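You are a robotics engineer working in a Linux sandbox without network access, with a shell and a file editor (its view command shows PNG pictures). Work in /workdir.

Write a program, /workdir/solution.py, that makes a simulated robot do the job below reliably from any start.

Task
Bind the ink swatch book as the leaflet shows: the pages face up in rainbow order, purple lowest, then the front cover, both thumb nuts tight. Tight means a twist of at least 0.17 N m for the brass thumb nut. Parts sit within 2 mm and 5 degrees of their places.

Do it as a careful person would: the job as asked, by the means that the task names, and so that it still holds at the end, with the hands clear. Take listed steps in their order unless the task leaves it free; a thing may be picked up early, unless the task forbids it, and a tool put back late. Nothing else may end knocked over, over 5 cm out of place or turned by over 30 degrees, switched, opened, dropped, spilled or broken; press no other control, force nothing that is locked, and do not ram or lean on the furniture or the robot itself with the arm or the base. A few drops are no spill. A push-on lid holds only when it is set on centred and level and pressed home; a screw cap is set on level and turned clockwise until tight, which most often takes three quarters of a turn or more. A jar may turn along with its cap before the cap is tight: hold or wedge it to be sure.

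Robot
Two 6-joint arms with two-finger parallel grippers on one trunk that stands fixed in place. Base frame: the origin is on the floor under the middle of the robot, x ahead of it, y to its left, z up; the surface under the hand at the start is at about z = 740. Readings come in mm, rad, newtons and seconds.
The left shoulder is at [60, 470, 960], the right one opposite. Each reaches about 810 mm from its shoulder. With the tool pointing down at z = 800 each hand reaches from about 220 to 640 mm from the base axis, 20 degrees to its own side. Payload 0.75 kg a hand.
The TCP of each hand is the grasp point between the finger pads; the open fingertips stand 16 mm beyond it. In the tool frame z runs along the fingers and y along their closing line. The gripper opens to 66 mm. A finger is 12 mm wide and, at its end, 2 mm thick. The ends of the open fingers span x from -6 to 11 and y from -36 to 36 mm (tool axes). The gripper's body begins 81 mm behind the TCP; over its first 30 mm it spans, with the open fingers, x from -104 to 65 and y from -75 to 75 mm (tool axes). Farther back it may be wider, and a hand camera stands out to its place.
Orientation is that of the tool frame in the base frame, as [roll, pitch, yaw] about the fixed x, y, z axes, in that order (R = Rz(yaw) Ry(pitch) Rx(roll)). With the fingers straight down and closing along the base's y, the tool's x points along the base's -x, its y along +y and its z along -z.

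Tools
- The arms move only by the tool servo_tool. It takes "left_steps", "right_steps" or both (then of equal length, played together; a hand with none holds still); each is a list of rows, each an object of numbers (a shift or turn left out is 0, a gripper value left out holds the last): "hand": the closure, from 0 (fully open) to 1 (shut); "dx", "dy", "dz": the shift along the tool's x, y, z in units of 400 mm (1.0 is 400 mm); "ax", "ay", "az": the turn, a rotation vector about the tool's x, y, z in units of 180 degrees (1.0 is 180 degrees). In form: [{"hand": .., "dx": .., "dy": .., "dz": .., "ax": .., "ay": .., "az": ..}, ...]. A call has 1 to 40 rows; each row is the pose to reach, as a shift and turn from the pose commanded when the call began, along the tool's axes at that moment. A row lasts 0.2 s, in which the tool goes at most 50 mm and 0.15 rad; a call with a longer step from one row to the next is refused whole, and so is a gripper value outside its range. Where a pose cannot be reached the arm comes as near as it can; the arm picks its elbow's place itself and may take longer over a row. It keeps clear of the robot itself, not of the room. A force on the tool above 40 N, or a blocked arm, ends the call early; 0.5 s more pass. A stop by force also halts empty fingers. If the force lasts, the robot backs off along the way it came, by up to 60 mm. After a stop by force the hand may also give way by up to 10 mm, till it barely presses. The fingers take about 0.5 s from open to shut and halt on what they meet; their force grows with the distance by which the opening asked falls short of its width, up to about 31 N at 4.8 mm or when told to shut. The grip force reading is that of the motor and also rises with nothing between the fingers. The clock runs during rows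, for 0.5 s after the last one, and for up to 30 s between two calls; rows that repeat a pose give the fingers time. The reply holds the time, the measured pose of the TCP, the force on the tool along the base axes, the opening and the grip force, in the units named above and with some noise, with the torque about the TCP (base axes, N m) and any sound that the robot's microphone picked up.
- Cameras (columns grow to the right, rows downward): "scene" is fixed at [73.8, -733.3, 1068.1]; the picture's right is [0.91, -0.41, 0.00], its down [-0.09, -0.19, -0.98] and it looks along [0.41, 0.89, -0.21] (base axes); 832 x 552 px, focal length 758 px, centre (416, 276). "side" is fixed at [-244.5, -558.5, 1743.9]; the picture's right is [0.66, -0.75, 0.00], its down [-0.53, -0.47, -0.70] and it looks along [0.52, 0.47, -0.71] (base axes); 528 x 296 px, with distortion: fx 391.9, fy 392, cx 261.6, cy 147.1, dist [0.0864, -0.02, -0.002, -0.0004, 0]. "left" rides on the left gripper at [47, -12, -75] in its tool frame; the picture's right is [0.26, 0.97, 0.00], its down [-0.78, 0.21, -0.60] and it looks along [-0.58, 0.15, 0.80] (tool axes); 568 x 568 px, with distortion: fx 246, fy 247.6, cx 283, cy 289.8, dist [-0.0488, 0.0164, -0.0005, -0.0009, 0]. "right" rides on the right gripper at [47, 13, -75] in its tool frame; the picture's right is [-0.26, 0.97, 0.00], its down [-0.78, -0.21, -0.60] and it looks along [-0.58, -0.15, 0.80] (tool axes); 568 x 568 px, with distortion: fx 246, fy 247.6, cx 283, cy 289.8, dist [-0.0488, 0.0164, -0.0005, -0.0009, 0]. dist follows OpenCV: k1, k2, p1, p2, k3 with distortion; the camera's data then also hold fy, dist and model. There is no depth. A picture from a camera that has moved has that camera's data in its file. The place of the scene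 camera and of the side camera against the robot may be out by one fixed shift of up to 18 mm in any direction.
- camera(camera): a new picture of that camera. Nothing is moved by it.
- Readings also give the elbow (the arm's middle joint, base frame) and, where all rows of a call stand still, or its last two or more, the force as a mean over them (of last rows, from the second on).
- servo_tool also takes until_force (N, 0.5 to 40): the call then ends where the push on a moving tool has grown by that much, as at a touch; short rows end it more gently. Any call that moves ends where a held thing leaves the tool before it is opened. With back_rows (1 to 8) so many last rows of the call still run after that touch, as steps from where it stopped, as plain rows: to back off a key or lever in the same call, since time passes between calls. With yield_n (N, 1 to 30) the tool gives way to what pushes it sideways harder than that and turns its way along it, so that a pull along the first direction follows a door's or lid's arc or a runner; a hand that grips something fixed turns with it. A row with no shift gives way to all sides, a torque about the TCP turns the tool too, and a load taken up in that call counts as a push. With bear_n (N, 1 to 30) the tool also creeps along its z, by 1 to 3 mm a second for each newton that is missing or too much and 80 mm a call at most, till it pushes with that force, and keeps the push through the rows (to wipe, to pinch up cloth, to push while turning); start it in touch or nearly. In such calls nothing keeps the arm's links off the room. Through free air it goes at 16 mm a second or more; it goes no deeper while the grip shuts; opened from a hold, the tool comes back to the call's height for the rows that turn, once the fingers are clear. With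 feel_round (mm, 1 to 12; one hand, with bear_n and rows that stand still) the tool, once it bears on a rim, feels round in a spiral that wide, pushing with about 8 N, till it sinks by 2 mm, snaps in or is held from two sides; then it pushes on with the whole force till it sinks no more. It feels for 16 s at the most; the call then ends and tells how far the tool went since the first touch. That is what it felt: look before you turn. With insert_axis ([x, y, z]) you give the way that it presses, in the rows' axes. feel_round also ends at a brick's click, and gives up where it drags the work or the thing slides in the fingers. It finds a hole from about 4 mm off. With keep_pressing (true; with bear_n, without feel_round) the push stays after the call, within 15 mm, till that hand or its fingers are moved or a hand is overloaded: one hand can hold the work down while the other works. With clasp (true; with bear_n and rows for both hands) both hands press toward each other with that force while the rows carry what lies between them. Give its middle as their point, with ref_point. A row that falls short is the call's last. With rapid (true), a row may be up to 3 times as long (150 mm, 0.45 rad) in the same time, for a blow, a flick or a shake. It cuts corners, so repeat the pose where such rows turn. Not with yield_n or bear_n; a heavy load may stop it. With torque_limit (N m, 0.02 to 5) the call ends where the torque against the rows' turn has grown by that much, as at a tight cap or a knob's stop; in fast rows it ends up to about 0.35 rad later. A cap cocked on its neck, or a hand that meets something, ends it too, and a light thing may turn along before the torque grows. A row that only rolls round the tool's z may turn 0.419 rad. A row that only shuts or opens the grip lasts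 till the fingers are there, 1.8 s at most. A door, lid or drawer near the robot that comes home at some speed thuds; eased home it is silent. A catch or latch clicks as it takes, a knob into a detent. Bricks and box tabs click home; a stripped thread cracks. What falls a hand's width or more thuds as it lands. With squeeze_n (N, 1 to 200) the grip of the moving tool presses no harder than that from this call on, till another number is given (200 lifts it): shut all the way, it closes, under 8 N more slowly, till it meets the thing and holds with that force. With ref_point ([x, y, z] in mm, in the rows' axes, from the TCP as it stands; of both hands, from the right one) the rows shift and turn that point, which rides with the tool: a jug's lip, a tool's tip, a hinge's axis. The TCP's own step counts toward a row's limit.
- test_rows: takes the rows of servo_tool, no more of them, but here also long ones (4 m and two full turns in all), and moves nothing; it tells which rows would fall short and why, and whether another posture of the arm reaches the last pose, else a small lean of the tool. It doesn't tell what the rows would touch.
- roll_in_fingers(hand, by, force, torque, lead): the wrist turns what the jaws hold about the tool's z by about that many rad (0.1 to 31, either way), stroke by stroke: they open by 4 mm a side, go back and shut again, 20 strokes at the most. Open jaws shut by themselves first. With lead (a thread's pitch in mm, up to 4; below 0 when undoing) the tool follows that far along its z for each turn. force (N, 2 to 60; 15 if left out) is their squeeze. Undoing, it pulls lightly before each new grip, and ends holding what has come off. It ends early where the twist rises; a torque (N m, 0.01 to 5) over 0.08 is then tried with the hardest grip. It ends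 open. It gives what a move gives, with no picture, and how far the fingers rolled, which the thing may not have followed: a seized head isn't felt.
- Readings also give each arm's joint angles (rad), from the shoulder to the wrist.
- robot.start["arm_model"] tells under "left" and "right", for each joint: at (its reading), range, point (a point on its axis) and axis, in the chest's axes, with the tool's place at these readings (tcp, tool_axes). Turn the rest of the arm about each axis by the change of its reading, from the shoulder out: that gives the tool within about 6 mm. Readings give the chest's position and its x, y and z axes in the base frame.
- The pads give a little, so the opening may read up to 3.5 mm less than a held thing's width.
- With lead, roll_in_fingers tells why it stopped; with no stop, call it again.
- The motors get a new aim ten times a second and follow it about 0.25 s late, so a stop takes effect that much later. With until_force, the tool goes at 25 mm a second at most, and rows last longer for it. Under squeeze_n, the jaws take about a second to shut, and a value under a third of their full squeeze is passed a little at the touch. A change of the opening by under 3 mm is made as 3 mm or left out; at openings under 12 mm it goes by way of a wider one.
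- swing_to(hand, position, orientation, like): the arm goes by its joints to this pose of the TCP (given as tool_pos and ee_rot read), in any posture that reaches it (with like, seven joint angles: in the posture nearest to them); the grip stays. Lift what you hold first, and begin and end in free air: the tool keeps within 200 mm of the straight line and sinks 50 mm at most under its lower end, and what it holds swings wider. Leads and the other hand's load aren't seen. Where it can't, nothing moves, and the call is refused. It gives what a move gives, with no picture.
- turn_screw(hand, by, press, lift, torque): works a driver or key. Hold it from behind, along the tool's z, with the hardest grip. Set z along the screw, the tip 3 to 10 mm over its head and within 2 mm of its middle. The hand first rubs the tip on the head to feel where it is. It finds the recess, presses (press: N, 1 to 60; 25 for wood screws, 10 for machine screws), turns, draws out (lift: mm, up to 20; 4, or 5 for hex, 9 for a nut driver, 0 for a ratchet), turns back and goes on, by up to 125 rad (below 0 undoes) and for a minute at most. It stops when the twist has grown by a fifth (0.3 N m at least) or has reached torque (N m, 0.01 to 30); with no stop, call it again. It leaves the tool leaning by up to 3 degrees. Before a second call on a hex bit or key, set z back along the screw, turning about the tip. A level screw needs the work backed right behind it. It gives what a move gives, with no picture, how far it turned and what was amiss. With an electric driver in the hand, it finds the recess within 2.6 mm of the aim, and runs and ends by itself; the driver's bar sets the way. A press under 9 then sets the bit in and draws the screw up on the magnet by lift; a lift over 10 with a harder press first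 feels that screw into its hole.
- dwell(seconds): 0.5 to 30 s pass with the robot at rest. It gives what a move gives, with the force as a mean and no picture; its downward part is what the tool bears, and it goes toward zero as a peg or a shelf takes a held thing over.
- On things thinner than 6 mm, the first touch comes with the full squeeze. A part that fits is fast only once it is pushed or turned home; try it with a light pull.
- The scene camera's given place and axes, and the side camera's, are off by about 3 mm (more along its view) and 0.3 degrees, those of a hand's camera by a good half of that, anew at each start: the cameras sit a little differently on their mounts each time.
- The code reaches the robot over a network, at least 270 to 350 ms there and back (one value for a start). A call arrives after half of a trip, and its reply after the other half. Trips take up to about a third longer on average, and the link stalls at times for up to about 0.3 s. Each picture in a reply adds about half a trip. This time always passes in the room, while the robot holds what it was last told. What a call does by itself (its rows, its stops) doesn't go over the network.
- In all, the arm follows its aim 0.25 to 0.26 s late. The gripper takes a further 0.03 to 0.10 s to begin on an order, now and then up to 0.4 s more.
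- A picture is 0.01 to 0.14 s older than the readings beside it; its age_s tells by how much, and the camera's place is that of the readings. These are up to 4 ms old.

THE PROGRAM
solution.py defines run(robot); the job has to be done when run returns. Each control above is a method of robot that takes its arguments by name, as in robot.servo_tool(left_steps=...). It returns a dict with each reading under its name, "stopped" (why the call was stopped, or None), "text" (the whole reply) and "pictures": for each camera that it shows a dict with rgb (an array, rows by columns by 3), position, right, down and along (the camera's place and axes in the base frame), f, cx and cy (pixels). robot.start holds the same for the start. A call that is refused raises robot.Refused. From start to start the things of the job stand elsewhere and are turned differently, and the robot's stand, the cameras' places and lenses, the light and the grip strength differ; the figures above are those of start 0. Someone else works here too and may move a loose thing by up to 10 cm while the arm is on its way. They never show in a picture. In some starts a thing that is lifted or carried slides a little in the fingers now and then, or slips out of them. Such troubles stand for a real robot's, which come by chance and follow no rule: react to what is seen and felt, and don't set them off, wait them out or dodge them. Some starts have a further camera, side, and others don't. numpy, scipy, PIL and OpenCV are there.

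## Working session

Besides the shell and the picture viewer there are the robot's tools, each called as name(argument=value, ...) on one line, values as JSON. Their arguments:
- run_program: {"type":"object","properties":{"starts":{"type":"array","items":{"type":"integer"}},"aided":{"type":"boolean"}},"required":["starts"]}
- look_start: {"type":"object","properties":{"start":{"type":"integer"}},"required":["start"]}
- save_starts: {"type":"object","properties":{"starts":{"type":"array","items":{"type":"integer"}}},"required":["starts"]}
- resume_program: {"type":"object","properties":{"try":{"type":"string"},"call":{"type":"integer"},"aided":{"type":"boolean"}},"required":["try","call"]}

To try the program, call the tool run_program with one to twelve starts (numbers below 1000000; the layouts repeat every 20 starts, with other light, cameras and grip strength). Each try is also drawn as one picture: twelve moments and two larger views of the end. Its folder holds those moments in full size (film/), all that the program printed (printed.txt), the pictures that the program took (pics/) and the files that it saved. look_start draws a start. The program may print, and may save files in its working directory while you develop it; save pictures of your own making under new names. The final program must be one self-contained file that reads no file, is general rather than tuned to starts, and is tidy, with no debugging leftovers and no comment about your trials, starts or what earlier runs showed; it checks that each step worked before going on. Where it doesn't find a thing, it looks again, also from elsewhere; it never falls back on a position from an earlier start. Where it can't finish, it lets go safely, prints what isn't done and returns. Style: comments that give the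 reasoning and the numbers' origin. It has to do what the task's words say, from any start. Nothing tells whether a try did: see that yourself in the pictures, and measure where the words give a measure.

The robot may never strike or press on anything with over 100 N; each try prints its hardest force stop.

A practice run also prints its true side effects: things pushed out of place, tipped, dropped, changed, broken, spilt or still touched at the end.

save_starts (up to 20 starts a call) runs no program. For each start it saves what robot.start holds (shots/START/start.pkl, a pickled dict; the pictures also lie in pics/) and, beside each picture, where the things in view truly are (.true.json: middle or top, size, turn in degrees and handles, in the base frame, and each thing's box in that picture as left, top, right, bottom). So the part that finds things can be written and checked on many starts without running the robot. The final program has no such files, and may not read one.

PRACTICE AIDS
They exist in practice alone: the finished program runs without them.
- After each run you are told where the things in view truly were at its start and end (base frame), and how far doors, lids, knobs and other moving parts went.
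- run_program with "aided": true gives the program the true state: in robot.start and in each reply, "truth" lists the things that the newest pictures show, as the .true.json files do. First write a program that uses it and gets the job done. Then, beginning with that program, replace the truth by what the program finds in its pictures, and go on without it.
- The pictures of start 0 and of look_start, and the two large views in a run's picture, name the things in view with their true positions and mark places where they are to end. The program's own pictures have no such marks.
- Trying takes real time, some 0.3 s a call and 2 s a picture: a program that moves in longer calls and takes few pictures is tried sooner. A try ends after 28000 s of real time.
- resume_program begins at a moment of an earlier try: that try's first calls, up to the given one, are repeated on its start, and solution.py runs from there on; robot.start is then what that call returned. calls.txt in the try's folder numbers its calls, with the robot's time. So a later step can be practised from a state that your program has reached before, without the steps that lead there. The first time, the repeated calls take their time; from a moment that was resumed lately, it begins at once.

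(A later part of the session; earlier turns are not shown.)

```bash
cd /workdir && ls -la . dev tmp runs && cat dev/a_vision.py
```

```text
.:
total 48
drwxr-xr-x  8 agent agent  4096 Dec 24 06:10 .
drwxr-xr-x 22 root  root   4096 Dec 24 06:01 ..
drwxr-xr-x  2 agent agent  4096 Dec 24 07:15 dev
drwxr-xr-x  2 agent agent  4096 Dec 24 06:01 pics
drwxr-xr-x  8 agent agent  4096 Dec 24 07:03 runs
drwxr-xr-x 22 agent agent  4096 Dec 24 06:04 shots
-rw-r--r--  1 agent agent 14502 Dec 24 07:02 solution.py
drwxr-xr-x  3 agent agent  4096 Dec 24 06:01 start0
drwxr-xr-x  2 agent agent  4096 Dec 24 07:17 tmp

dev:
total 92
drwxr-xr-x 2 agent agent  4096 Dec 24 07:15 .
drwxr-xr-x 8 agent agent  4096 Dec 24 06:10 ..
-rw-r--r-- 1 agent agent 20087 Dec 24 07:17 a_vision.py
-rw-r--r-- 1 agent agent 10072 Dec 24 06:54 core.py
-rw-r--r-- 1 agent agent  2790 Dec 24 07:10 det.py
-rw-r--r-- 1 agent agent   926 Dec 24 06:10 e1.py
-rw-r--r-- 1 agent agent  1133 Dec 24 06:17 e2.py
-rw-r--r-- 1 agent agent  1143 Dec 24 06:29 e3.py
-rw-r--r-- 1 agent agent  2587 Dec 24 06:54 e4.py
-rw-r--r-- 1 agent agent  3183 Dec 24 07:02 e5.py
-rw-r--r-- 1 agent agent  1695 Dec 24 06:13 geo.py
-rw-r--r-- 1 agent agent  1141 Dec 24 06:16 kin.py
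-rw-r--r-- 1 agent agent  2043 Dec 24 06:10 lib0.py
-rw-r--r-- 1 agent agent  1473 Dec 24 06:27 truthfit.py
-rw-r--r-- 1 agent agent  4971 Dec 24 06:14 vis.py
-rw-r--r-- 1 agent agent  1247 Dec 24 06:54 xp.py

runs:
total 32
drwxr-xr-x 8 agent agent 4096 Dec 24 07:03 .
drwxr-xr-x 8 agent agent 4096 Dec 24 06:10 ..
drwxr-xr-x 4 agent agent 4096 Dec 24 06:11 002_start0
drwxr-xr-x 4 agent agent 4096 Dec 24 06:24 003_start1
drwxr-xr-x 4 agent agent 4096 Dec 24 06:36 004_start2
drwxr-xr-x 4 agent agent 4096 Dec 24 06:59 005_start1
drwxr-xr-x 4 agent agent 4096 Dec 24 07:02 006_start1
drwxr-xr-x 4 agent agent 4096 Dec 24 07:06 007_start1

tmp:
total 37364
drwxr-xr-x 2 agent agent     4096 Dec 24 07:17 .
drwxr-xr-x 8 agent agent     4096 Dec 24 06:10 ..
-rw-r--r-- 1 agent agent  1704916 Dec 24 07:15 a.png
-rw-r--r-- 1 agent agent      717 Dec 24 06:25 an3.py
-rw-r--r-- 1 agent agent     1078 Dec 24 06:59 an5.py
-rw-r--r-- 1 agent agent     1726 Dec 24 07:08 an6.py
-rw-r--r-- 1 agent agent  1974706 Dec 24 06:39 b.png
-rw-r--r-- 1 agent agent  1550101 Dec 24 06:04 c.png
-rw-r--r-- 1 agent agent      648 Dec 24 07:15 c.py
-rw-r--r-- 1 agent agent     6128 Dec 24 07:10 cols.pkl
-rw-r--r-- 1 agent agent      565 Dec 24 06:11 crop.py
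-rw-r--r-- 1 agent agent      488 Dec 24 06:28 d.py
-rw-r--r-- 1 agent agent    61571 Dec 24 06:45 f_left-1.png
-rw-r--r-- 1 agent agent    62347 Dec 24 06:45 f_left1.png
-rw-r--r-- 1 agent agent    64820 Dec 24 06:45 f_right-1.png
-rw-r--r-- 1 agent agent    61958 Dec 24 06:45 f_right1.png
-rw-r--r-- 1 agent agent     1249 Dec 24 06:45 fing.py
-rw-r--r-- 1 agent agent     2791 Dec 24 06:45 fing2.py
-rw-r--r-- 1 agent agent   164119 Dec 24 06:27 loc.pkl
-rw-r--r-- 1 agent agent   214115 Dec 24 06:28 loc2.pkl
-rw-r--r-- 1 agent agent   482420 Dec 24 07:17 m0.png
-rw-r--r-- 1 agent agent   412908 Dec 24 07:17 m10.png
-rw-r--r-- 1 agent agent   449429 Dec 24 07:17 m4.png
-rw-r--r-- 1 agent agent      542 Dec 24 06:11 mont.py
-rw-r--r-- 1 agent agent      586 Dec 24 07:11 reach.py
-rw-r--r-- 1 agent agent  4459755 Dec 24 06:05 sheet_left.png
-rw-r--r-- 1 agent agent  4113898 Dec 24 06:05 sheet_right.png
-rw-r--r-- 1 agent agent  4941848 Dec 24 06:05 sheet_scene.png
-rw-r--r-- 1 agent agent      670 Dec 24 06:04 summ.py
-rw-r--r-- 1 agent agent 17433234 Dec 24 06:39 survey1.pkl
-rw-r--r-- 1 agent agent     1451 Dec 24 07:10 t_det.py
-rw-r--r-- 1 agent agent     1047 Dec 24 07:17 t_v.py
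"""Bind the ink swatch book: thread six pages and the cover on the posts, then screw on both nuts.

The hand cameras do all the measuring. Edge models of the parts are fitted to their pictures, and
the same fits calibrate the arms, whose readings are some degrees and millimetres off.
Units are mm, rad, N and N m; a pose is a 4 x 4 matrix.
"""
from itertools import product

import cv2
import numpy as np
from scipy.spatial.transform import Rotation

# ------------------------------------------------------------------------------------- the parts
# Sizes are measured from close pictures of the parts. Each frame lies in the middle of the part's
# top face, z up; for pages and book, x points to the bound edge and y runs along it.
ORDER = ('purple', 'blue', 'green', 'yellow', 'orange', 'red', 'cover')  # bottom to top
TAB = dict(zip(ORDER, (-52.5, -31.5, -10.5, 10.5, 31.5, 52.5, None)))    # y of the 18 x 8 index tab
TINT = dict(zip(ORDER, ((.48, .31, .61), (.25, .38, .65), (.42, .53, .27), (.94, .78, .24),
                        (.89, .50, .19), (.73, .25, .23), (.61, .48, .34))))  # RGB over label white
HALF_X, HALF_Y, THICK = 24., 63., 3.
HOLES = np.array([(14., 40., 0.), (14., -40., 0.)])
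HOLE_R, POST_R, POST_H = 3.6, 2.8, 34.
LABEL = (-20.2, 4., -50., 50.)
NUT_R, NUT_H, NUT_GRIP_H, BORE_R = 12.3, 14., 9., 3.
PAGE_TOP, BOOK_TOP = 13., 15.  # over the board: a page on its rest, the back cover in its cradle
BOARD_Z = 750.                 # a 10 mm board on the 740 mm table; a first guess only
UP = np.array([0., 0., 1.])
DEG = np.pi / 180


# -------------------------------------------------------------------------------------- geometry
def pose(p=(0, 0, 0), R=np.eye(3)):
    T = np.eye(4)
    T[:3, :3], T[:3, 3] = R, p
    return T


def rot(v):
    return cv2.Rodrigues(np.array(v, float))[0]


def rotvec(T):
    return cv2.Rodrigues(T[:3, :3].copy())[0].ravel()


def axes(x, y, z):
    """The rotation nearest to three rounded axes."""
    return Rotation.from_matrix(np.array([x, y, z]).T).as_matrix()


def inv(T):
    return pose(-T[:3, :3].T @ T[:3, 3], T[:3, :3].T)


def apply(T, P):
    return np.asarray(P, float) @ T[:3, :3].T + T[:3, 3]


def twist(v):
    return pose(v[:3], rot(v[3:]))


def gap(A, B):
    """The shift and turn, in base axes, from pose B to pose A."""
    return np.r_[(A - B)[:3, 3], rotvec(A[:3, :3] @ B[:3, :3].T)]


def norm(v):
    return np.linalg.norm(v, axis=-1)


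def unit(v):
    return np.asarray(v, float) / (norm(v)[..., None] + 1e-12)


def raised(T, dz):
    return pose(UP * dz) @ T


def flat(p, yaw=0.):
    return pose(p, rot(UP * yaw))


def yaw_of(T):
    return np.arctan2(T[1, 0], T[0, 0])


def tilt_of(T):
    return np.arccos(np.clip(T[2, 2], -1, 1))


# -------------------------------------------------------------------------------------- pictures
class Picture:
    def __init__(self, shot):
        # A slight blur takes out the grain without moving edges.
        self.img = cv2.GaussianBlur(np.asarray(shot['rgb'], np.float32), (0, 0), 0.6)
        self.f = np.array([shot['f'], shot.get('fy', shot['f'])])
        self.c = np.array([shot['cx'], shot['cy']])
        self.dist = np.array(shot.get('dist', np.zeros(5)), float)
        self.given = pose(shot['position'], axes(shot['right'], shot['down'], shot['along']))
        self.free = np.ones(self.img.shape[:2], np.float32)  # 0 where the fingers block the view

    def project(self, P):
        """Pixels of points in the camera's frame; far outside for those it cannot see."""
        ahead = P[..., 2] > 5
        z = np.where(ahead, P[..., 2], 1.)
        x, y = P[..., 0] / z, P[..., 1] / z
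        r2 = x * x + y * y
        k1, k2, p1, p2, k3 = self.dist
        g = 1 + r2 * (k1 + r2 * (k2 + r2 * k3))
        uv = np.stack([x * g + 2 * p1 * x * y + p2 * (r2 + 2 * x * x),
                       y * g + 2 * p2 * x * y + p1 * (r2 + 2 * y * y)], -1)
        return np.where((ahead & (r2 < 4))[..., None], uv * self.f + self.c, -1000.)

    def rays(self, uv):
        K = np.array([[self.f[0], 0, self.c[0]], [0, self.f[1], self.c[1]], [0, 0, 1]])
        xy = cv2.undistortPoints(np.array(uv, float).reshape(-1, 1, 2), K, self.dist)[:, 0]
        return np.c_[xy, np.ones(len(xy))]

    def on_plane(self, camera, uv, z):
        """Where the rays through these pixels meet a level plane."""
        d = self.rays(uv) @ camera[:3, :3].T
        return camera[:3, 3] + d * ((z - camera[2, 3]) / np.minimum(d[:, 2:], -1e-3))

    def sample(self, uv, img=None):
        grid = np.asarray(uv, np.float32).reshape(len(uv), -1, 2)
        out = cv2.remap(self.img if img is None else img, grid, None, cv2.INTER_LINEAR)
        return out[:, 0] if uv.ndim == 2 else out

    def shows(self, uv):
        return self.sample(uv, self.free) > 0.99

    def colours(self, T, P):
        uv = self.project(apply(T, P))
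        return self.sample(uv)[self.shows(uv)]

    def mask_fingers(self, mount, opening):
        """Casts every other ray through the two tapered fingers, grown by a millimetre."""
        h, w = self.free.shape
        d = self.rays(np.mgrid[:w:2, :h:2].T) @ mount[:3, :3].T
        hit = np.zeros(len(d), bool)
        for back in np.arange(0., 78., 2.):
            reach = (TIP[2] + 1 - back - mount[2, 3]) / np.maximum(d[:, 2:], 1e-3)
            x, y = (mount[:2, 3] + d[:, :2] * reach).T
            side = np.abs(y) - opening / 2
            hit |= ((np.abs(x - TIP[0]) < TIP_HALF + 0.7 + 0.22 * back)
                    & (side > -0.7) & (side < 3.6 + 0.45 * back))
        hit = (hit | (d[:, 2] < 0.42)).reshape(-1, (w + 1) // 2).astype(np.uint8)
        self.free = 1. - np.float32(cv2.dilate(cv2.resize(hit, (w, h)), np.ones((3, 3))))


# ----------------------------------------------------------------------------------- edge models
# A model has one row per edge point: place, tangent, direction into the part, kind of contrast.
# RIM is a top edge that only shows where the side face under it is turned away from the camera.
ANY, RIM, WHITE, DARK, BLACK, BRASS = range(6)
TIP, TIP_HALF = np.array([3.35, 0., 16.]), 4.75  # middle and half width of the fingers' ends


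def line(a, b, kind, inward=None, step=2.5):
    a, b = np.array(a, float), np.array(b, float)
    length, along = norm(b - a), unit(b - a)
    at = np.linspace(1.5, length - 1.5, max(2, int(length / step)))  # corners are blurred
    rest = np.r_[along, np.cross(UP, along) if inward is None else inward, kind]
    return np.c_[a + at[:, None] * along, np.tile(rest, (len(at), 1))]


def ring(middle, radius, kind, n=16):
    a = np.arange(n) * 2 * np.pi / n
    out = np.c_[np.cos(a), np.sin(a), np.zeros(n)]
    return np.c_[middle + radius * out, np.cross(UP, out), -out, np.full(n, kind)]


def box(x0, x1, y0, y1, kind, step=2.5):
    c = [(x0, y0, 0), (x1, y0, 0), (x1, y1, 0), (x0, y1, 0)]
    return np.vstack([line(c[i - 1], c[i], kind, step=step) for i in range(4)])


def facing(E, eye):
    """Which of these edges have their outside toward the eye."""
    return ((eye - E[:, :3]) * E[:, 6:9]).sum(1) < 0


def finger_edges():
    """The open fingers' outline: ends 66 mm apart, flanks that widen by 0.2 mm per mm."""
    return np.vstack([edge for s in (-1, 1) for edge in (
        line((-1.4, 33 * s, 16), (8.1, 33 * s, 16), BLACK, (0, 0, -1), 1.2),
        line((-1.4, 33 * s, 16), (-9., 33 * s, -20), BLACK, (1, 0, 0)),
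        line((8.1, 35.9 * s, 16), (13.4, 44.5 * s, -8), BLACK, (-1, 0, 0)))])


def page_edges(name='cover'):
    rim = box(-HALF_X, HALF_X, -HALF_Y, HALF_Y, RIM)
    if TAB[name] is not None:
        rim = rim[(rim[:, 0] > 0.1 - HALF_X) | (np.abs(rim[:, 1] - TAB[name]) > 11)]
    return np.vstack([rim, box(*LABEL, WHITE)] + [ring(hole, HOLE_R, DARK) for hole in HOLES])


def post_edges(eye, foot, hole):
    """The flanks and far rim of a post, from the height foot up to its 1 mm chamfer."""
    side = np.cross(UP, unit((eye - hole) * (1, 1, 0)))
    top = ring(hole + UP * (POST_H - 1), POST_R, BRASS)
    return np.vstack([top[~facing(top, eye)]] + [
        line(hole + s * POST_R * side + UP * foot, hole + s * POST_R * side + UP * POST_H, BRASS,
             -s * side, 1.5) for s in (-1, 1)])


def book_edges(eye):
    """The posts, and the four pale cradle corners that lie flush round the bare back cover.

    The cover's own rim is left out: it hardly shows against the shaded board.
    """
    corner = np.array([(12.4, 63.5), (24.5, 63.5), (24.5, 51.3), (30.3, 51.3), (30.3, 69.2), (12.4, 69.2)])
    edges = [post_edges(eye, 0., hole) for hole in HOLES]
    for sx, sy in product((1, -1), repeat=2):
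        c = np.c_[corner * (sx, sy), np.zeros(6)][::sx * sy]
        edges += [line(c[i - 1], c[i], WHITE, step=2.) for i in range(6)]
    return np.vstack(edges)


def nut_edges(eye):
    low = ring(-UP * NUT_GRIP_H, NUT_R, ANY, 36)
    return np.vstack([ring(UP * 0, NUT_R, ANY, 36), ring(UP * 0, BORE_R, ANY, 12), low[facing(low, eye)]])


def blueness(rgb):
    """Under 0.4 for brass, lit or shaded; about 0.6 for the wood and the covers."""
    return rgb[..., 2] / (rgb[..., :2].mean(-1) + 1)


def contrast(outside, inside, kind):
    """The step across an edge, scaled to about grey levels."""
    step = inside - outside
    return np.select([kind == WHITE, kind == DARK, kind == BLACK, kind == BRASS],
                     [1.7 * (inside.min(-1) - outside.min(-1)), -step.sum(-1) / 1.7,
                      outside.max(-1) - inside.max(-1), 150 * (blueness(outside) - blueness(inside))],
                     norm(step))


def find_edges(pic, T, E, reach):
    """Looks up to reach pixels across each model edge for the contrast that belongs there."""
    uv = pic.project(apply(T, E[:, :3]))
    along = unit(pic.project(apply(T, E[:, :3] + 0.2 * E[:, 3:6])) - uv)
    across = along[:, ::-1] * (-1, 1)
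    inward = pic.project(apply(T, E[:, :3] + 0.2 * E[:, 6:9])) - uv
    across *= np.where((inward * across).sum(1) < 0, -1, 1)[:, None]
    at = np.arange(-reach - 1.5, reach + 1.6, 0.5)
    grid = uv[:, None] + at[:, None] * across[:, None]
    profile = sum(pic.sample(grid + k * along[:, None]) for k in (-1, 0, 1)) / 3
    G = contrast(profile[:, :-2], profile[:, 2:], E[:, 9:])
    light = profile.max(2)  # the fingers stay under 105 of 255 in any light
    G *= (E[:, 9:] != BLACK) | (np.c_[light[:, 5:], light[:, -3:]] < 105)
    peaks = G[:, 1:-1] * (G[:, 1:-1] >= G[:, :-2]) * (G[:, 1:-1] > G[:, 2:])
    k = np.argmax(peaks * np.exp(-0.5 * (at[2:-2] / reach) ** 2), 1)
    rows = np.arange(len(E))
    a, b, c = (G[rows, k + i] for i in range(3))
    offset = at[k + 2] + 0.25 * np.clip((a - c) / np.minimum(a - 2 * b + c, -1e-6), -1, 1)
    eye = inv(T)[:3, 3]
    seen = pic.shows(grid[:, [0, len(at) // 2, -1]]).all(1)
    seen &= (E[:, 9] != RIM) | (((eye - E[:, :3]) * E[:, 6:9]).sum(1) > -0.08 * eye[2])
    weight = np.minimum(b / 20, 1) * (seen & (peaks[rows, k] > 5))  # 5 grey levels is just grain
    return uv + offset[:, None] * across, across, weight, seen


class Fit:
    """The pose T (model to camera) that lays a model's edges on the picture's.

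    The search narrows in each round, and far hits count less and less. sigma says how far the
    pose may stray from the guess, along and about the model's axes.
    """
    FREE = (1e3, 1e3, 1e3, .15, .15, 1.)

    def __init__(self, pic, guess, E, reaches=(7, 5, 3, 2, 2), sigma=FREE):
        T, prior = guess, np.diag(np.array(sigma) ** -2.)

        def miss(T):
            return ((hit - pic.project(apply(T, E[:, :3]))) * across).sum(1)

        for reach in reaches:
            hit, across, weight, seen = find_edges(pic, T, E, reach)
            for _ in range(3):
                r = miss(T)
                J = np.stack([(r - miss(T @ twist(e))) / e.sum()
                              for e in np.diag([.01] * 3 + [1e-4] * 3)], 1)
                w = 4 * weight / (1 + (4 * r / reach) ** 2) ** 2  # a clear edge is good to 0.5 px
                w *= np.abs(J).max(1) < 1e5
                back = inv(T) @ guess
                H = J.T @ (J * w[:, None]) + prior
                T = T @ twist(np.linalg.solve(H, J.T @ (w * r) + prior @ np.r_[back[:3, 3], rotvec(back)]))
        self.T, self.cov = T, np.linalg.inv(H)
        self.matched = (weight > 0) & (np.abs(miss(T)) < 0.8)
        self.seen = seen.sum()
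        self.share = self.matched.sum() / max(self.seen, 1)


def sweep(pic, T, E, shifts, width):
    """How well a model fits at each of many shifts, by the contrast width mm to either side."""
    uv = [pic.project(apply(T, shifts[:, None] + E[:, :3] + s * width * E[:, 6:9])) for s in (-1, 1)]
    score = np.clip(contrast(pic.sample(uv[0]), pic.sample(uv[1]), E[:, 9]) / 25, -1, 1)
    return (score * pic.shows(uv[0]) * pic.shows(uv[1])).mean(1)


def lattice(*ranges):
    return np.array(list(product(*ranges)), float)


# ----------------------------------------------------------------------------- finding the parts
MARGIN = np.r_[lattice((-14, -4, 6), (-56.5, 56.5), [0]), lattice([14], range(-28, 29, 14), [0])]


def blobs(mask, smallest):
    contours, tree = cv2.findContours(np.uint8(mask), cv2.RETR_CCOMP, cv2.CHAIN_APPROX_SIMPLE)
    return [cv2.convexHull(c)[:, 0].astype(np.float32) for i, c in enumerate(contours)
            if tree[0, i, 3] < 0 and cv2.contourArea(c) > smallest]


def corners(hull):
    """Drops a hull's least corners until four are left; None unless they keep most of its area."""
    P = hull
    while len(P) > 4:
        a, b = np.roll(P, 1, 0) - P, np.roll(P, -1, 0) - P
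        P = np.delete(P, np.argmin(np.abs(a[:, 0] * b[:, 1] - a[:, 1] * b[:, 0])), 0)
    return P if len(P) == 4 and cv2.contourArea(P) > 0.85 * cv2.contourArea(hull) else None


def label_guesses(pic, camera, level):
    """Page poses from white 24 x 100 patches in a plain margin, best first, for any brightness."""
    white, guesses = pic.img.min(2), []
    for threshold in range(60, 250, 15):
        for quad in map(corners, blobs(white > threshold, 100)):
            if quad is None:
                continue
            P = pic.on_plane(camera, quad, level)
            sides = np.roll(P, -1, 0) - P
            short, long = sorted([(sides[0] - sides[2]) / 2, (sides[1] - sides[3]) / 2], key=norm)
            aspect = norm(long) / max(norm(short), 1)
            if not (70 < norm(long) < 150 and 2.8 < aspect < 6.2):
                continue
            middle = camera[:3, 3] + (P.mean(0) - camera[:3, 3]) * 100 / norm(long)
            for s in (1, -1):  # the wide margin tells which way round the page lies
                T = inv(camera) @ flat(middle, np.arctan2(-s * long[0], s * long[1])) @ pose((8.1, 0, 0))
                margin = pic.sample(pic.project(apply(T, MARGIN)))
                spread = np.median(np.abs(margin[6:] - np.median(margin[:6], 0)).max(1))
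                if spread < 35 and np.median(margin.min(1)) < threshold:
                    guesses.append((spread + 10 * abs(aspect - 4.13), T))
    return [T for _, T in sorted(guesses, key=lambda g: g[0])]


def label_white(pic, T):
    c = pic.colours(T, lattice((-17, -8, 1), range(-46, 47, 4), [0]))
    return np.median(c[c.min(1) >= np.percentile(c.min(1), 70)], 0)  # skips the printed leaves


def page_name(pic, fit):
    """Names a well fitted page by its margin's colour; shade matters less than hue."""
    margin = pic.colours(fit.T, MARGIN)
    if fit.share < 0.7 or fit.seen < 100 or len(margin) < 3:
        return None
    error = np.log((np.median(margin, 0) + 1) / label_white(pic, fit.T) / list(TINT.values()))
    error = norm(error - 0.5 * error.mean(1, keepdims=True))
    return ORDER[np.argmin(error)] if error.min() < 0.45 else None


def find_pages(pic, camera, board):
    found, tried = {}, []
    for T in label_guesses(pic, camera, board + PAGE_TOP):
        sight = unit(apply(T, (-8, 0, 0)))
        if (any(norm(sight - unit(apply(f.T, (-8, 0, 0)))) < 0.03 for f in found.values())
                or sum(norm(sight - s) < 0.02 and T[:3, 0] @ x > 0 for s, x in tried) > 1):
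            continue
        tried.append((sight, T[:3, 0]))
        fit = Fit(pic, T, page_edges())
        name = page_name(pic, fit)
        if name is None or abs((camera @ fit.T)[2, 3] - board - 20) > 50:
            continue
        # The leaflet's drawings fit the model too, but they lie on white paper.
        around = pic.colours(fit.T, box(-36, 36, -75, 75, ANY, 6)[:, :3]) / label_white(pic, fit.T)
        if np.mean(around.min(1) > 0.85) < 0.2 and (name not in found or fit.share > found[name].share):
            found[name] = fit
    return found


def track_page(pic, guess, name):
    """Fits a page that should be within about 8 mm of a guess; None if it is not."""
    E = page_edges(name)
    for wide in (False, True):
        if wide:
            shifts = lattice(range(-6, 7, 2), range(-12, 13, 2), range(-6, 7, 3))
            guess = guess @ pose(shifts[np.argmax(sweep(pic, guess, E[::2], shifts, 1.3))])
        fit = Fit(pic, guess, E, (12, 8, 5, 3, 2, 2))
        if page_name(pic, fit) == name:
            return fit
    return None


def track_book(pic, guess):
    E = book_edges(inv(guess)[:3, 3])
    shifts = lattice(np.arange(-6, 7, 1.5), np.arange(-6, 7, 1.5), range(-6, 7, 3))
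    guess = guess @ pose(shifts[np.argmax(sweep(pic, guess, E, shifts, 1.3))])
    fit = Fit(pic, guess, E, (4, 3, 2, 2), (1e3, 1e3, 5., .01, .01, 1.))
    return fit if fit.share > 0.65 and fit.seen > 130 else None


def find_book(pic, camera, board, middle):
    """Sweeps an upright post over the board, then fits the book to pairs of them 80 mm apart."""
    spots = lattice(range(-150, 151, 2), range(-150, 151, 2), [0])
    origin = inv(camera) @ pose((*middle, board + BOOK_TOP))
    eye = inv(origin)[:3, 3]
    side = 6 * np.cross(UP, unit((eye - spots) * (1, 1, 0)))[:, None]
    axis = spots[:, None] + np.outer(np.linspace(2, POST_H - 2, 7), UP)
    blue = np.where(pic.free > 0, blueness(pic.img), 0)
    left, post, right = (pic.sample(pic.project(apply(origin, axis + s * side)), blue) for s in (-1, 0, 1))
    score = (np.clip(np.minimum(left, right) - post, 0, 0.3) * (post > 0)).mean(1)
    posts = []
    while len(posts) < 6 and score.max() > 0.08:
        posts.append(spots[score.argmax()])
        score[norm(spots - posts[-1]) < 12] = 0
    fits = []
    for a, b in product(posts, repeat=2):
        if abs(norm(a - b) - 80) < 12:
            guess = flat((a + b) / 2, np.arctan2(b[0] - a[0], a[1] - b[1])) @ pose((-HOLES[0, 0], 0, 0))
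            fits.append(track_book(pic, origin @ guess))
    return max(filter(None, fits), key=lambda f: f.share, default=None)


def track_nut(pic, guess, span=6., depth=4.):
    """Fits an upright nut within span mm sideways and depth mm in height of a guess."""
    E = nut_edges(inv(guess)[:3, 3])
    side = np.arange(-span, span + .1, 0.75)
    shifts = lattice(side, side, np.linspace(-depth, depth, 5))
    guess = guess @ pose(shifts[np.argmax(sweep(pic, guess, E, shifts, 0.8))])
    fit = Fit(pic, guess, E, (3, 2.5, 2, 2), (5., 5., depth, .02, .02, .001))
    top = pic.colours(fit.T, ring(UP * 0, 8., ANY)[:, :3])
    brass = len(top) > 4 and np.median(blueness(top)) < 0.5
    return fit if brass and fit.share > 0.65 and fit.seen > 30 else None


def find_nuts(pic, camera, board):
    """Brass reflects hardly any blue: fits a nut to each such patch of about its size."""
    blue, found, tried = blueness(pic.img), [], []
    for threshold in np.arange(0.2, 0.55, 0.08):
        for hull in blobs(blue < threshold, 80):
            P = pic.on_plane(camera, hull, board + NUT_H - 3)
            (x, y), size, _ = cv2.minAreaRect(np.float32(P[:, :2]))
            spot = np.array([x, y, board + NUT_H])
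            if 19 < min(size) and max(size) < 42 and all(norm(spot - s) > 4 for s in tried):
                tried.append(spot)
                fit = track_nut(pic, inv(camera) @ pose(spot), depth=2.)
                if fit and all(norm((fit.T - f.T)[:3, 3]) > 15 for f in found):
                    found.append(fit)
    return found
```

```bash
cd /workdir && cat dev/core.py dev/xp.py
```

```text
import numpy as np, cv2
from scipy.spatial.transform import Rotation

def pose(p=(0,0,0),R=None):
    T=np.eye(4); T[:3,3]=p
    if R is not None: T[:3,:3]=R
    return T
def rot(v): return Rotation.from_rotvec(v).as_matrix()
def rotvec(R): return Rotation.from_matrix(R[:3,:3]).as_rotvec()
def inv(T): return pose(-T[:3,:3].T@T[:3,3],T[:3,:3].T)
def apply(T,P): return np.asarray(P,float)@T[:3,:3].T+T[:3,3]
def twist(v): return pose(v[:3],rot(v[3:]))
def unit(v): return np.asarray(v,float)/(np.linalg.norm(v,axis=-1,keepdims=True)+1e-12)
def tidy(R): return Rotation.from_matrix(R).as_matrix()
def raised(T,dz): return pose((0,0,dz))@T
UP=np.array([0,0,1.])

class Pic:
    def __init__(s,c):
        s.rgb=np.asarray(c['rgb']); s.img=cv2.GaussianBlur(s.rgb.astype(np.float32),(0,0),0.6)
        s.f=np.array([c['f'],c.get('fy',c['f'])]); s.c=np.array([c['cx'],c['cy']]); s.dist=np.array(c.get('dist',np.zeros(5)),float)
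        s.given=pose(c['position'],tidy(np.array([c['right'],c['down'],c['along']]).T)); s.free=np.ones(s.rgb.shape[:2],np.float32)
    def project(s,P):
        z=P[...,2]; ok=z>5; z=np.where(ok,z,1.)
        x,y=P[...,0]/z,P[...,1]/z; r2=x*x+y*y; k1,k2,p1,p2,k3=s.dist
        g=1+r2*(k1+r2*(k2+r2*k3))
        uv=np.stack([x*g+2*p1*x*y+p2*(r2+2*x*x),y*g+p1*(r2+2*y*y)+2*p2*x*y],-1)*s.f+s.c
        return np.where((ok&(r2<4))[...,None],uv,-1000.)
    def rays(s,uv):
        K=np.array([[s.f[0],0,s.c[0]],[0,s.f[1],s.c[1]],[0,0,1]])
        n=cv2.undistortPointsIter(np.asarray(uv,float).reshape(-1,1,2),K,s.dist,None,None,(3,30,1e-9)).reshape(-1,2)
        return np.c_[n,np.ones(len(n))]
    def sample(s,uv,img=None):
        uv=np.asarray(uv,np.float32); m=uv.reshape(-1,1,2) if uv.ndim==2 else uv
        out=cv2.remap(s.img if img is None else img,m,None,cv2.INTER_LINEAR)
        return out[:,0] if uv.ndim==2 else out

# edge: point(0:3) tangent(3:6) inward(6:9) kind(9)
ANY,RIM,WHITE,DARK,BLACK=range(5)
def line(a,b,kind,step=2.5,inward=None,trim=1.5):
    a,b=np.array(a,float),np.array(b,float); L=np.linalg.norm(b-a); t=(b-a)/L
    d=np.linspace(trim,L-trim,max(2,int(L/step)))
    return np.c_[a+d[:,None]*t,np.tile(np.r_[t,np.cross(UP,t) if inward is None else inward,kind],(len(d),1))]
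def ring(c,r,kind,n=16):
    a=np.arange(n)*2*np.pi/n; out=np.c_[np.cos(a),np.sin(a),np.zeros(n)]
    return np.c_[c+r*out,np.cross(UP,out),-out,np.full(n,kind)]
def box(x0,x1,y0,y1,z,kind,step=2.5):
    c=[(x0,y0,z),(x1,y0,z),(x1,y1,z),(x0,y1,z)]
    return np.vstack([line(c[i],c[(i+1)%4],kind,step) for i in range(4)])
def moved(T,E): return np.c_[apply(T,E[:,:3]),E[:,3:6]@T[:3,:3].T,E[:,6:9]@T[:3,:3].T,E[:,9]]

def find_edges(pic,T,E,reach):
    uv=pic.project(apply(T,E[:,:3]))
    t=unit(pic.project(apply(T,E[:,:3]+0.2*E[:,3:6]))-uv); n=np.c_[-t[:,1],t[:,0]]
    n*=np.where(((pic.project(apply(T,E[:,:3]+0.2*E[:,6:9]))-uv)*n).sum(1)<0,-1,1)[:,None]
    d=np.arange(-reach-1.5,reach+1.6,0.5)
    grid=uv[:,None]+d[None,:,None]*n[:,None]
    prof=sum(pic.sample(grid+k*t[:,None]) for k in(-1,0,1))/3
    g=prof[:,2:]-prof[:,:-2]; kind=E[:,9,None]
    lo=prof.min(2); hi=prof.max(2)
    G=np.select([kind==WHITE,kind==DARK,kind==BLACK],[(lo[:,2:]-lo[:,:-2])*1.7,-g.sum(2)/1.7,(hi[:,:-2]-hi[:,2:])*(np.c_[hi[:,5:],hi[:,-3:]]<105)],np.linalg.norm(g,axis=2)); d=d[1:-1]
    peak=(G[:,1:-1]>=G[:,:-2])&(G[:,1:-1]>G[:,2:])
    k=np.argmax(np.where(peak,G[:,1:-1],0)*np.exp(-0.5*(d[1:-1]/reach)**2),1)+1
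    i=np.arange(len(E)); a,b,c=G[i,k-1],G[i,k],G[i,k+1]
    off=d[k]+0.25*np.clip((a-c)/np.minimum(a-2*b+c,-1e-6),-1,1)
    seen=pic.sample(grid[:,[0,len(d)//2,-1]],pic.free).min(1)>0.99
    eye=inv(T)[:3,3]
    seen&=~((E[:,9]==RIM)&(((eye-E[:,:3])*E[:,6:9]).sum(1)<-0.08*np.abs(eye[2]-E[:,2])))
    good=seen&peak[i,k-1]&(b>5)
    return uv+off[:,None]*n,n,np.where(good,np.minimum(b/20,1),0),seen,off

def fit(pic,T,E,reaches=(8,5,3,2,2),sigma=(1e3,)*3+(10.,)*3,prior=None):
    T0=T if prior is None else prior; W=np.diag(1/np.array(sigma,float)**2)
    for reach in reaches:
        hit,n,w,seen,_=find_edges(pic,T,E,reach)
        for _ in range(3):
            uv=pic.project(apply(T,E[:,:3])); r=((hit-uv)*n).sum(1)
            J=np.stack([((pic.project(apply(T@twist(e),E[:,:3]))-uv)*n).sum(1)/e.sum() for e in np.diag([.01]*3+[1e-4]*3)],1)
            k=w/(1+(r/(0.25*reach))**2)**2/0.5**2
            k=np.where(np.abs(J).max(1)<1e5,k,0)
            D=inv(T)@T0; H=J.T@(J*k[:,None])+W
            T=T@twist(np.linalg.solve(H,J.T@(k*r)+W@np.r_[D[:3,3],rotvec(D)]))
    r=((hit-pic.project(apply(T,E[:,:3])))*n).sum(1)
    return T,dict(r=r,w=w,seen=seen,inl=(w>0)&(np.abs(r)<0.8),cov=np.linalg.inv(H),hit=hit)

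def page_edges(tab=None):
    out=box(-24,24,-63,63,0,RIM)
    if tab is not None: out=out[~((out[:,0]<-23.9)&(np.abs(out[:,1]-tab)<11))]
    return np.vstack([out,box(-20.2,4.0,-50,50,0,WHITE),ring((14,40,0),3.6,DARK),ring((14,-40,0),3.6,DARK)])
def finger_edges():
    return np.vstack([e for s in(-1,1) for e in(
        line((-1.4,33*s,16),(8.1,33*s,16),BLACK,1.2,(0,0,-1)),
        line((-1.4,33*s,16),(-9.0,33*s,-20),BLACK,2.5,(1,0,0)),
        line((8.1,35.9*s,16),(13.4,44.5*s,-8),BLACK,2.5,(-1,0,0)))])
def finger_mask(pic):
    m=(pic.img.max(2)<62)&(pic.img.max(2)-pic.img.min(2)<22)
    m=cv2.morphologyEx(m.astype(np.uint8),cv2.MORPH_OPEN,np.ones((9,9)))
    n,lab,st,_=cv2.connectedComponentsWithStats(m)
    return cv2.dilate(np.isin(lab,[i for i in range(1,n) if st[i,4]>3000]).astype(np.uint8),np.ones((5,5)))

class Kin:
    def __init__(s,start,h):
        m=start['arm_model'][h]; j=[0,1,3,4,5,6]
        s.q0=np.array(m['at'])[j]; s.range=np.array(m['range'])[j]
        chest=pose(start['chest position'],np.array(start['chest axes']).T)
        s.pt=apply(chest,np.array(m['point'])[j]); s.ax=unit(np.array(m['axis'])[j]@chest[:3,:3].T)
        s.T0=chest@pose(m['tcp'],tidy(np.array(m['tool_axes']).T))
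    def fk(s,q,jac=False):
        T=np.eye(4); ax=[];pt=[]
        for a,p,d in zip(s.ax,s.pt,q-s.q0):
            ax.append(T[:3,:3]@a); pt.append(apply(T,p)); R=rot(a*d); T=T@pose(p-R@p,R)
        T=T@s.T0
        if jac: return T,np.r_[np.cross(ax,T[:3,3]-np.array(pt)).T,np.array(ax).T]
        return T
    def ik(s,T,q):
        q=np.array(q,float); w=np.array([1,1,1,200,200,200.])
        for _ in range(60):
            F,J=s.fk(q,True); e=np.r_[T[:3,3]-F[:3,3],rotvec(T[:3,:3]@F[:3,:3].T)]*w; J=J*w[:,None]
            if np.abs(e).max()<1e-3: break
            d=np.linalg.solve(J.T@J+np.eye(6),J.T@e); q+=d*min(1,0.3/np.abs(d).max())
        return q

def between(A,B,step=35,turn=0.12):
    d=B[:3,3]-A[:3,3]; v=rotvec(A[:3,:3].T@B[:3,:3])
    n=int(max(1,np.ceil(np.linalg.norm(d)/step),np.ceil(np.linalg.norm(v)/turn)))
    return [pose(A[:3,3]+d*f,A[:3,:3]@rot(v*f)) for f in np.arange(1,n+1)/n]

MOUNT=dict(left=(46.9,-12.25,-75.9),right=(47.1,12.9,-74.95))
class Arm:
    def __init__(s,robot,side,log):
        s.robot=robot; s.side=side; s.kin=Kin(robot.start,side); s.log=log; s.take(robot.start)
        s.cmd=s.read.copy(); s.sag=np.zeros(6); s.shift=np.zeros(3); s.skew=np.eye(3)
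        pic=Pic(robot.start['pictures'][side]); s.nominal=pose(MOUNT[side],(inv(s.read)@pic.given)[:3,:3])
        s.offset=pic.given[:3,3]-(s.read@s.nominal)[:3,3]
        T,i=fit(pic,inv(s.nominal),finger_edges(),(14,8,4,2,2),(2.5,2.5,3,.003,.003,.003)); s.mount=inv(T)
        print(side,'mount',(s.mount-s.nominal)[:3,3].round(2),i['inl'].mean())
    def take(s,r):
        h=s.side; s.last=r; s.read=pose(r[h+'_tool_pos'],Rotation.from_euler('xyz',r[h+'_ee_rot']).as_matrix())
        s.q=s.kin.ik(s.read,np.array(r[h+"_joint angles"])[[0,1,3,4,5,6]]); s.width=r[h+'_gripper_width']
    def call(s,name,**k):
        r=getattr(s.robot,name)(**k); s.take(r)
        s.log.append(dict(name=name,side=s.side,k={a:b for a,b in k.items() if 'steps' not in a},r={a:b for a,b in r.items() if a!='pictures'},cmd=s.cmd.copy(),read=s.read.copy(),q=s.q.copy(),true=s.true(),tag=s.log.tag))
        return r
    def true(s,T=None):
        T=s.read if T is None else T
        return pose(T[:3,3]+s.shift,s.skew@T[:3,:3])
    def to_read(s,T): return pose(T[:3,3]-s.shift,s.skew.T@T[:3,:3])
    def joints(s,T): return s.kin.ik(s.to_read(T),s.q)
    def play(s,poses,hand=None,**k):
        for i in range(0,len(poses),40):
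            rows=[]
            for T in poses[i:i+40]:
                D=inv(s.cmd)@T; row=dict(zip(('dx','dy','dz','ax','ay','az'),map(float,np.r_[D[:3,3]/400,rotvec(D)/np.pi])))
                if hand is not None: row['hand']=hand
                rows.append(row)
            s.cmd=T; r=s.call('servo_tool',**{s.side+'_steps':rows},**k)
            if r['stopped']:
                print('STOP',r['stopped']); s.cmd=s.kin.fk(s.q+s.sag); break
        return r
    def aim(s,T): return s.kin.fk(s.joints(T)+s.sag)
    def go(s,*Ts,step=35,**k):
        poses=[s.cmd]
        for T in Ts: poses+=between(poses[-1],s.aim(T),step)
        return s.play(poses[1:],**k)
    def nudge(s,T,step=10,**k):
        qc=s.kin.ik(s.cmd,s.q)
        return s.play(between(s.cmd,s.kin.fk(qc+s.joints(T)-s.q),step),**k)
    def shake(s,q,A):
        s.play([s.kin.fk(q+A*f) for f in(1,-.6,.3,0)]); s.wait()
    def settle(s,T,tol=1.5,tries=4):
        qt=s.joints(T)
        for i in range(tries):
            s.shake(qt+s.sag,np.array([.008,-.04,.02,.02,.02,.02])); s.sag+=0.7*(qt-s.q)
            if np.linalg.norm((s.true()-T)[:3,3])<tol: break
    def wait(s,t=0.5): return s.call('dwell',seconds=t)
    def look(s):
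        r=s.robot.camera(camera=s.side); pic=Pic(r['pictures'][s.side])
        pic.read=pose(-s.offset)@pic.given@inv(s.nominal); pic.free=1-finger_mask(pic).astype(np.float32)
        s.read=pic.read; s.q=s.kin.ik(s.read,s.q)
        s.log.append(dict(name='camera',side=s.side,read=pic.read,mount=s.mount,true=s.true(),tag=s.log.tag,cmd=s.cmd.copy(),q=s.q.copy()))
        return pic
    def camera(s,pic): return s.true(pic.read)@s.mount
    def correct(s,pic,C):
        T=C@inv(s.mount); s.shift=T[:3,3]-pic.read[:3,3]; s.skew=T[:3,:3]@pic.read[:3,:3].T
import pickle
np.set_printoptions(precision=2,suppress=True,linewidth=200)
class Log(list): tag=''
TABS=dict(purple=-52.5,blue=-31.5,green=-10.5,yellow=10.5,orange=31.5,red=52.5,cover=None)
LAY=dict(purple=(0,-190),blue=(88,190),green=(-88,-190),yellow=(-88,190),orange=(88,-190),red=(0,190),cover=(92,0))
def down(yaw): return Rotation.from_euler('xyz',[np.pi,0,yaw]).as_matrix()
def locate(arm,B,names,search=False):
    arm.wait(); p=arm.look(); E=np.vstack([moved(pose((*LAY[n],0)),page_edges(TABS[n])) for n in names]); best=None
    T0=inv(arm.camera(p))@B; rng=np.random.default_rng(0)
    for k in range(25 if search else 1):
        T,i=fit(p,twist(np.r_[0,0,0,rng.normal(size=3)*0.05*(k>0)])@T0,E[::3],(14,10,6,3))
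        if best is None or i['inl'].sum()>best[1]['inl'].sum(): best=T,i
        if i['inl'].sum()>0.75*i['seen'].sum(): break
    T,i=fit(p,best[0],E,(4,3,2,2)); arm.correct(p,B@inv(T)); arm.log[-1]['loc']=B@inv(T)
    print('loc',i['inl'].sum(),i['seen'].sum(),arm.shift,np.degrees(rotvec(arm.skew)))
    return p
def show(arm,T,tag=''):
    D=arm.true(); r=arm.last; h=arm.side
    print(f"{tag:8s} err {(D-T)[:3,3]} {np.degrees(rotvec(D[:3,:3]@T[:3,:3].T))} F {r[h+'_ft_force']} w {arm.width} g {r[h+'_grip_force']}")
```

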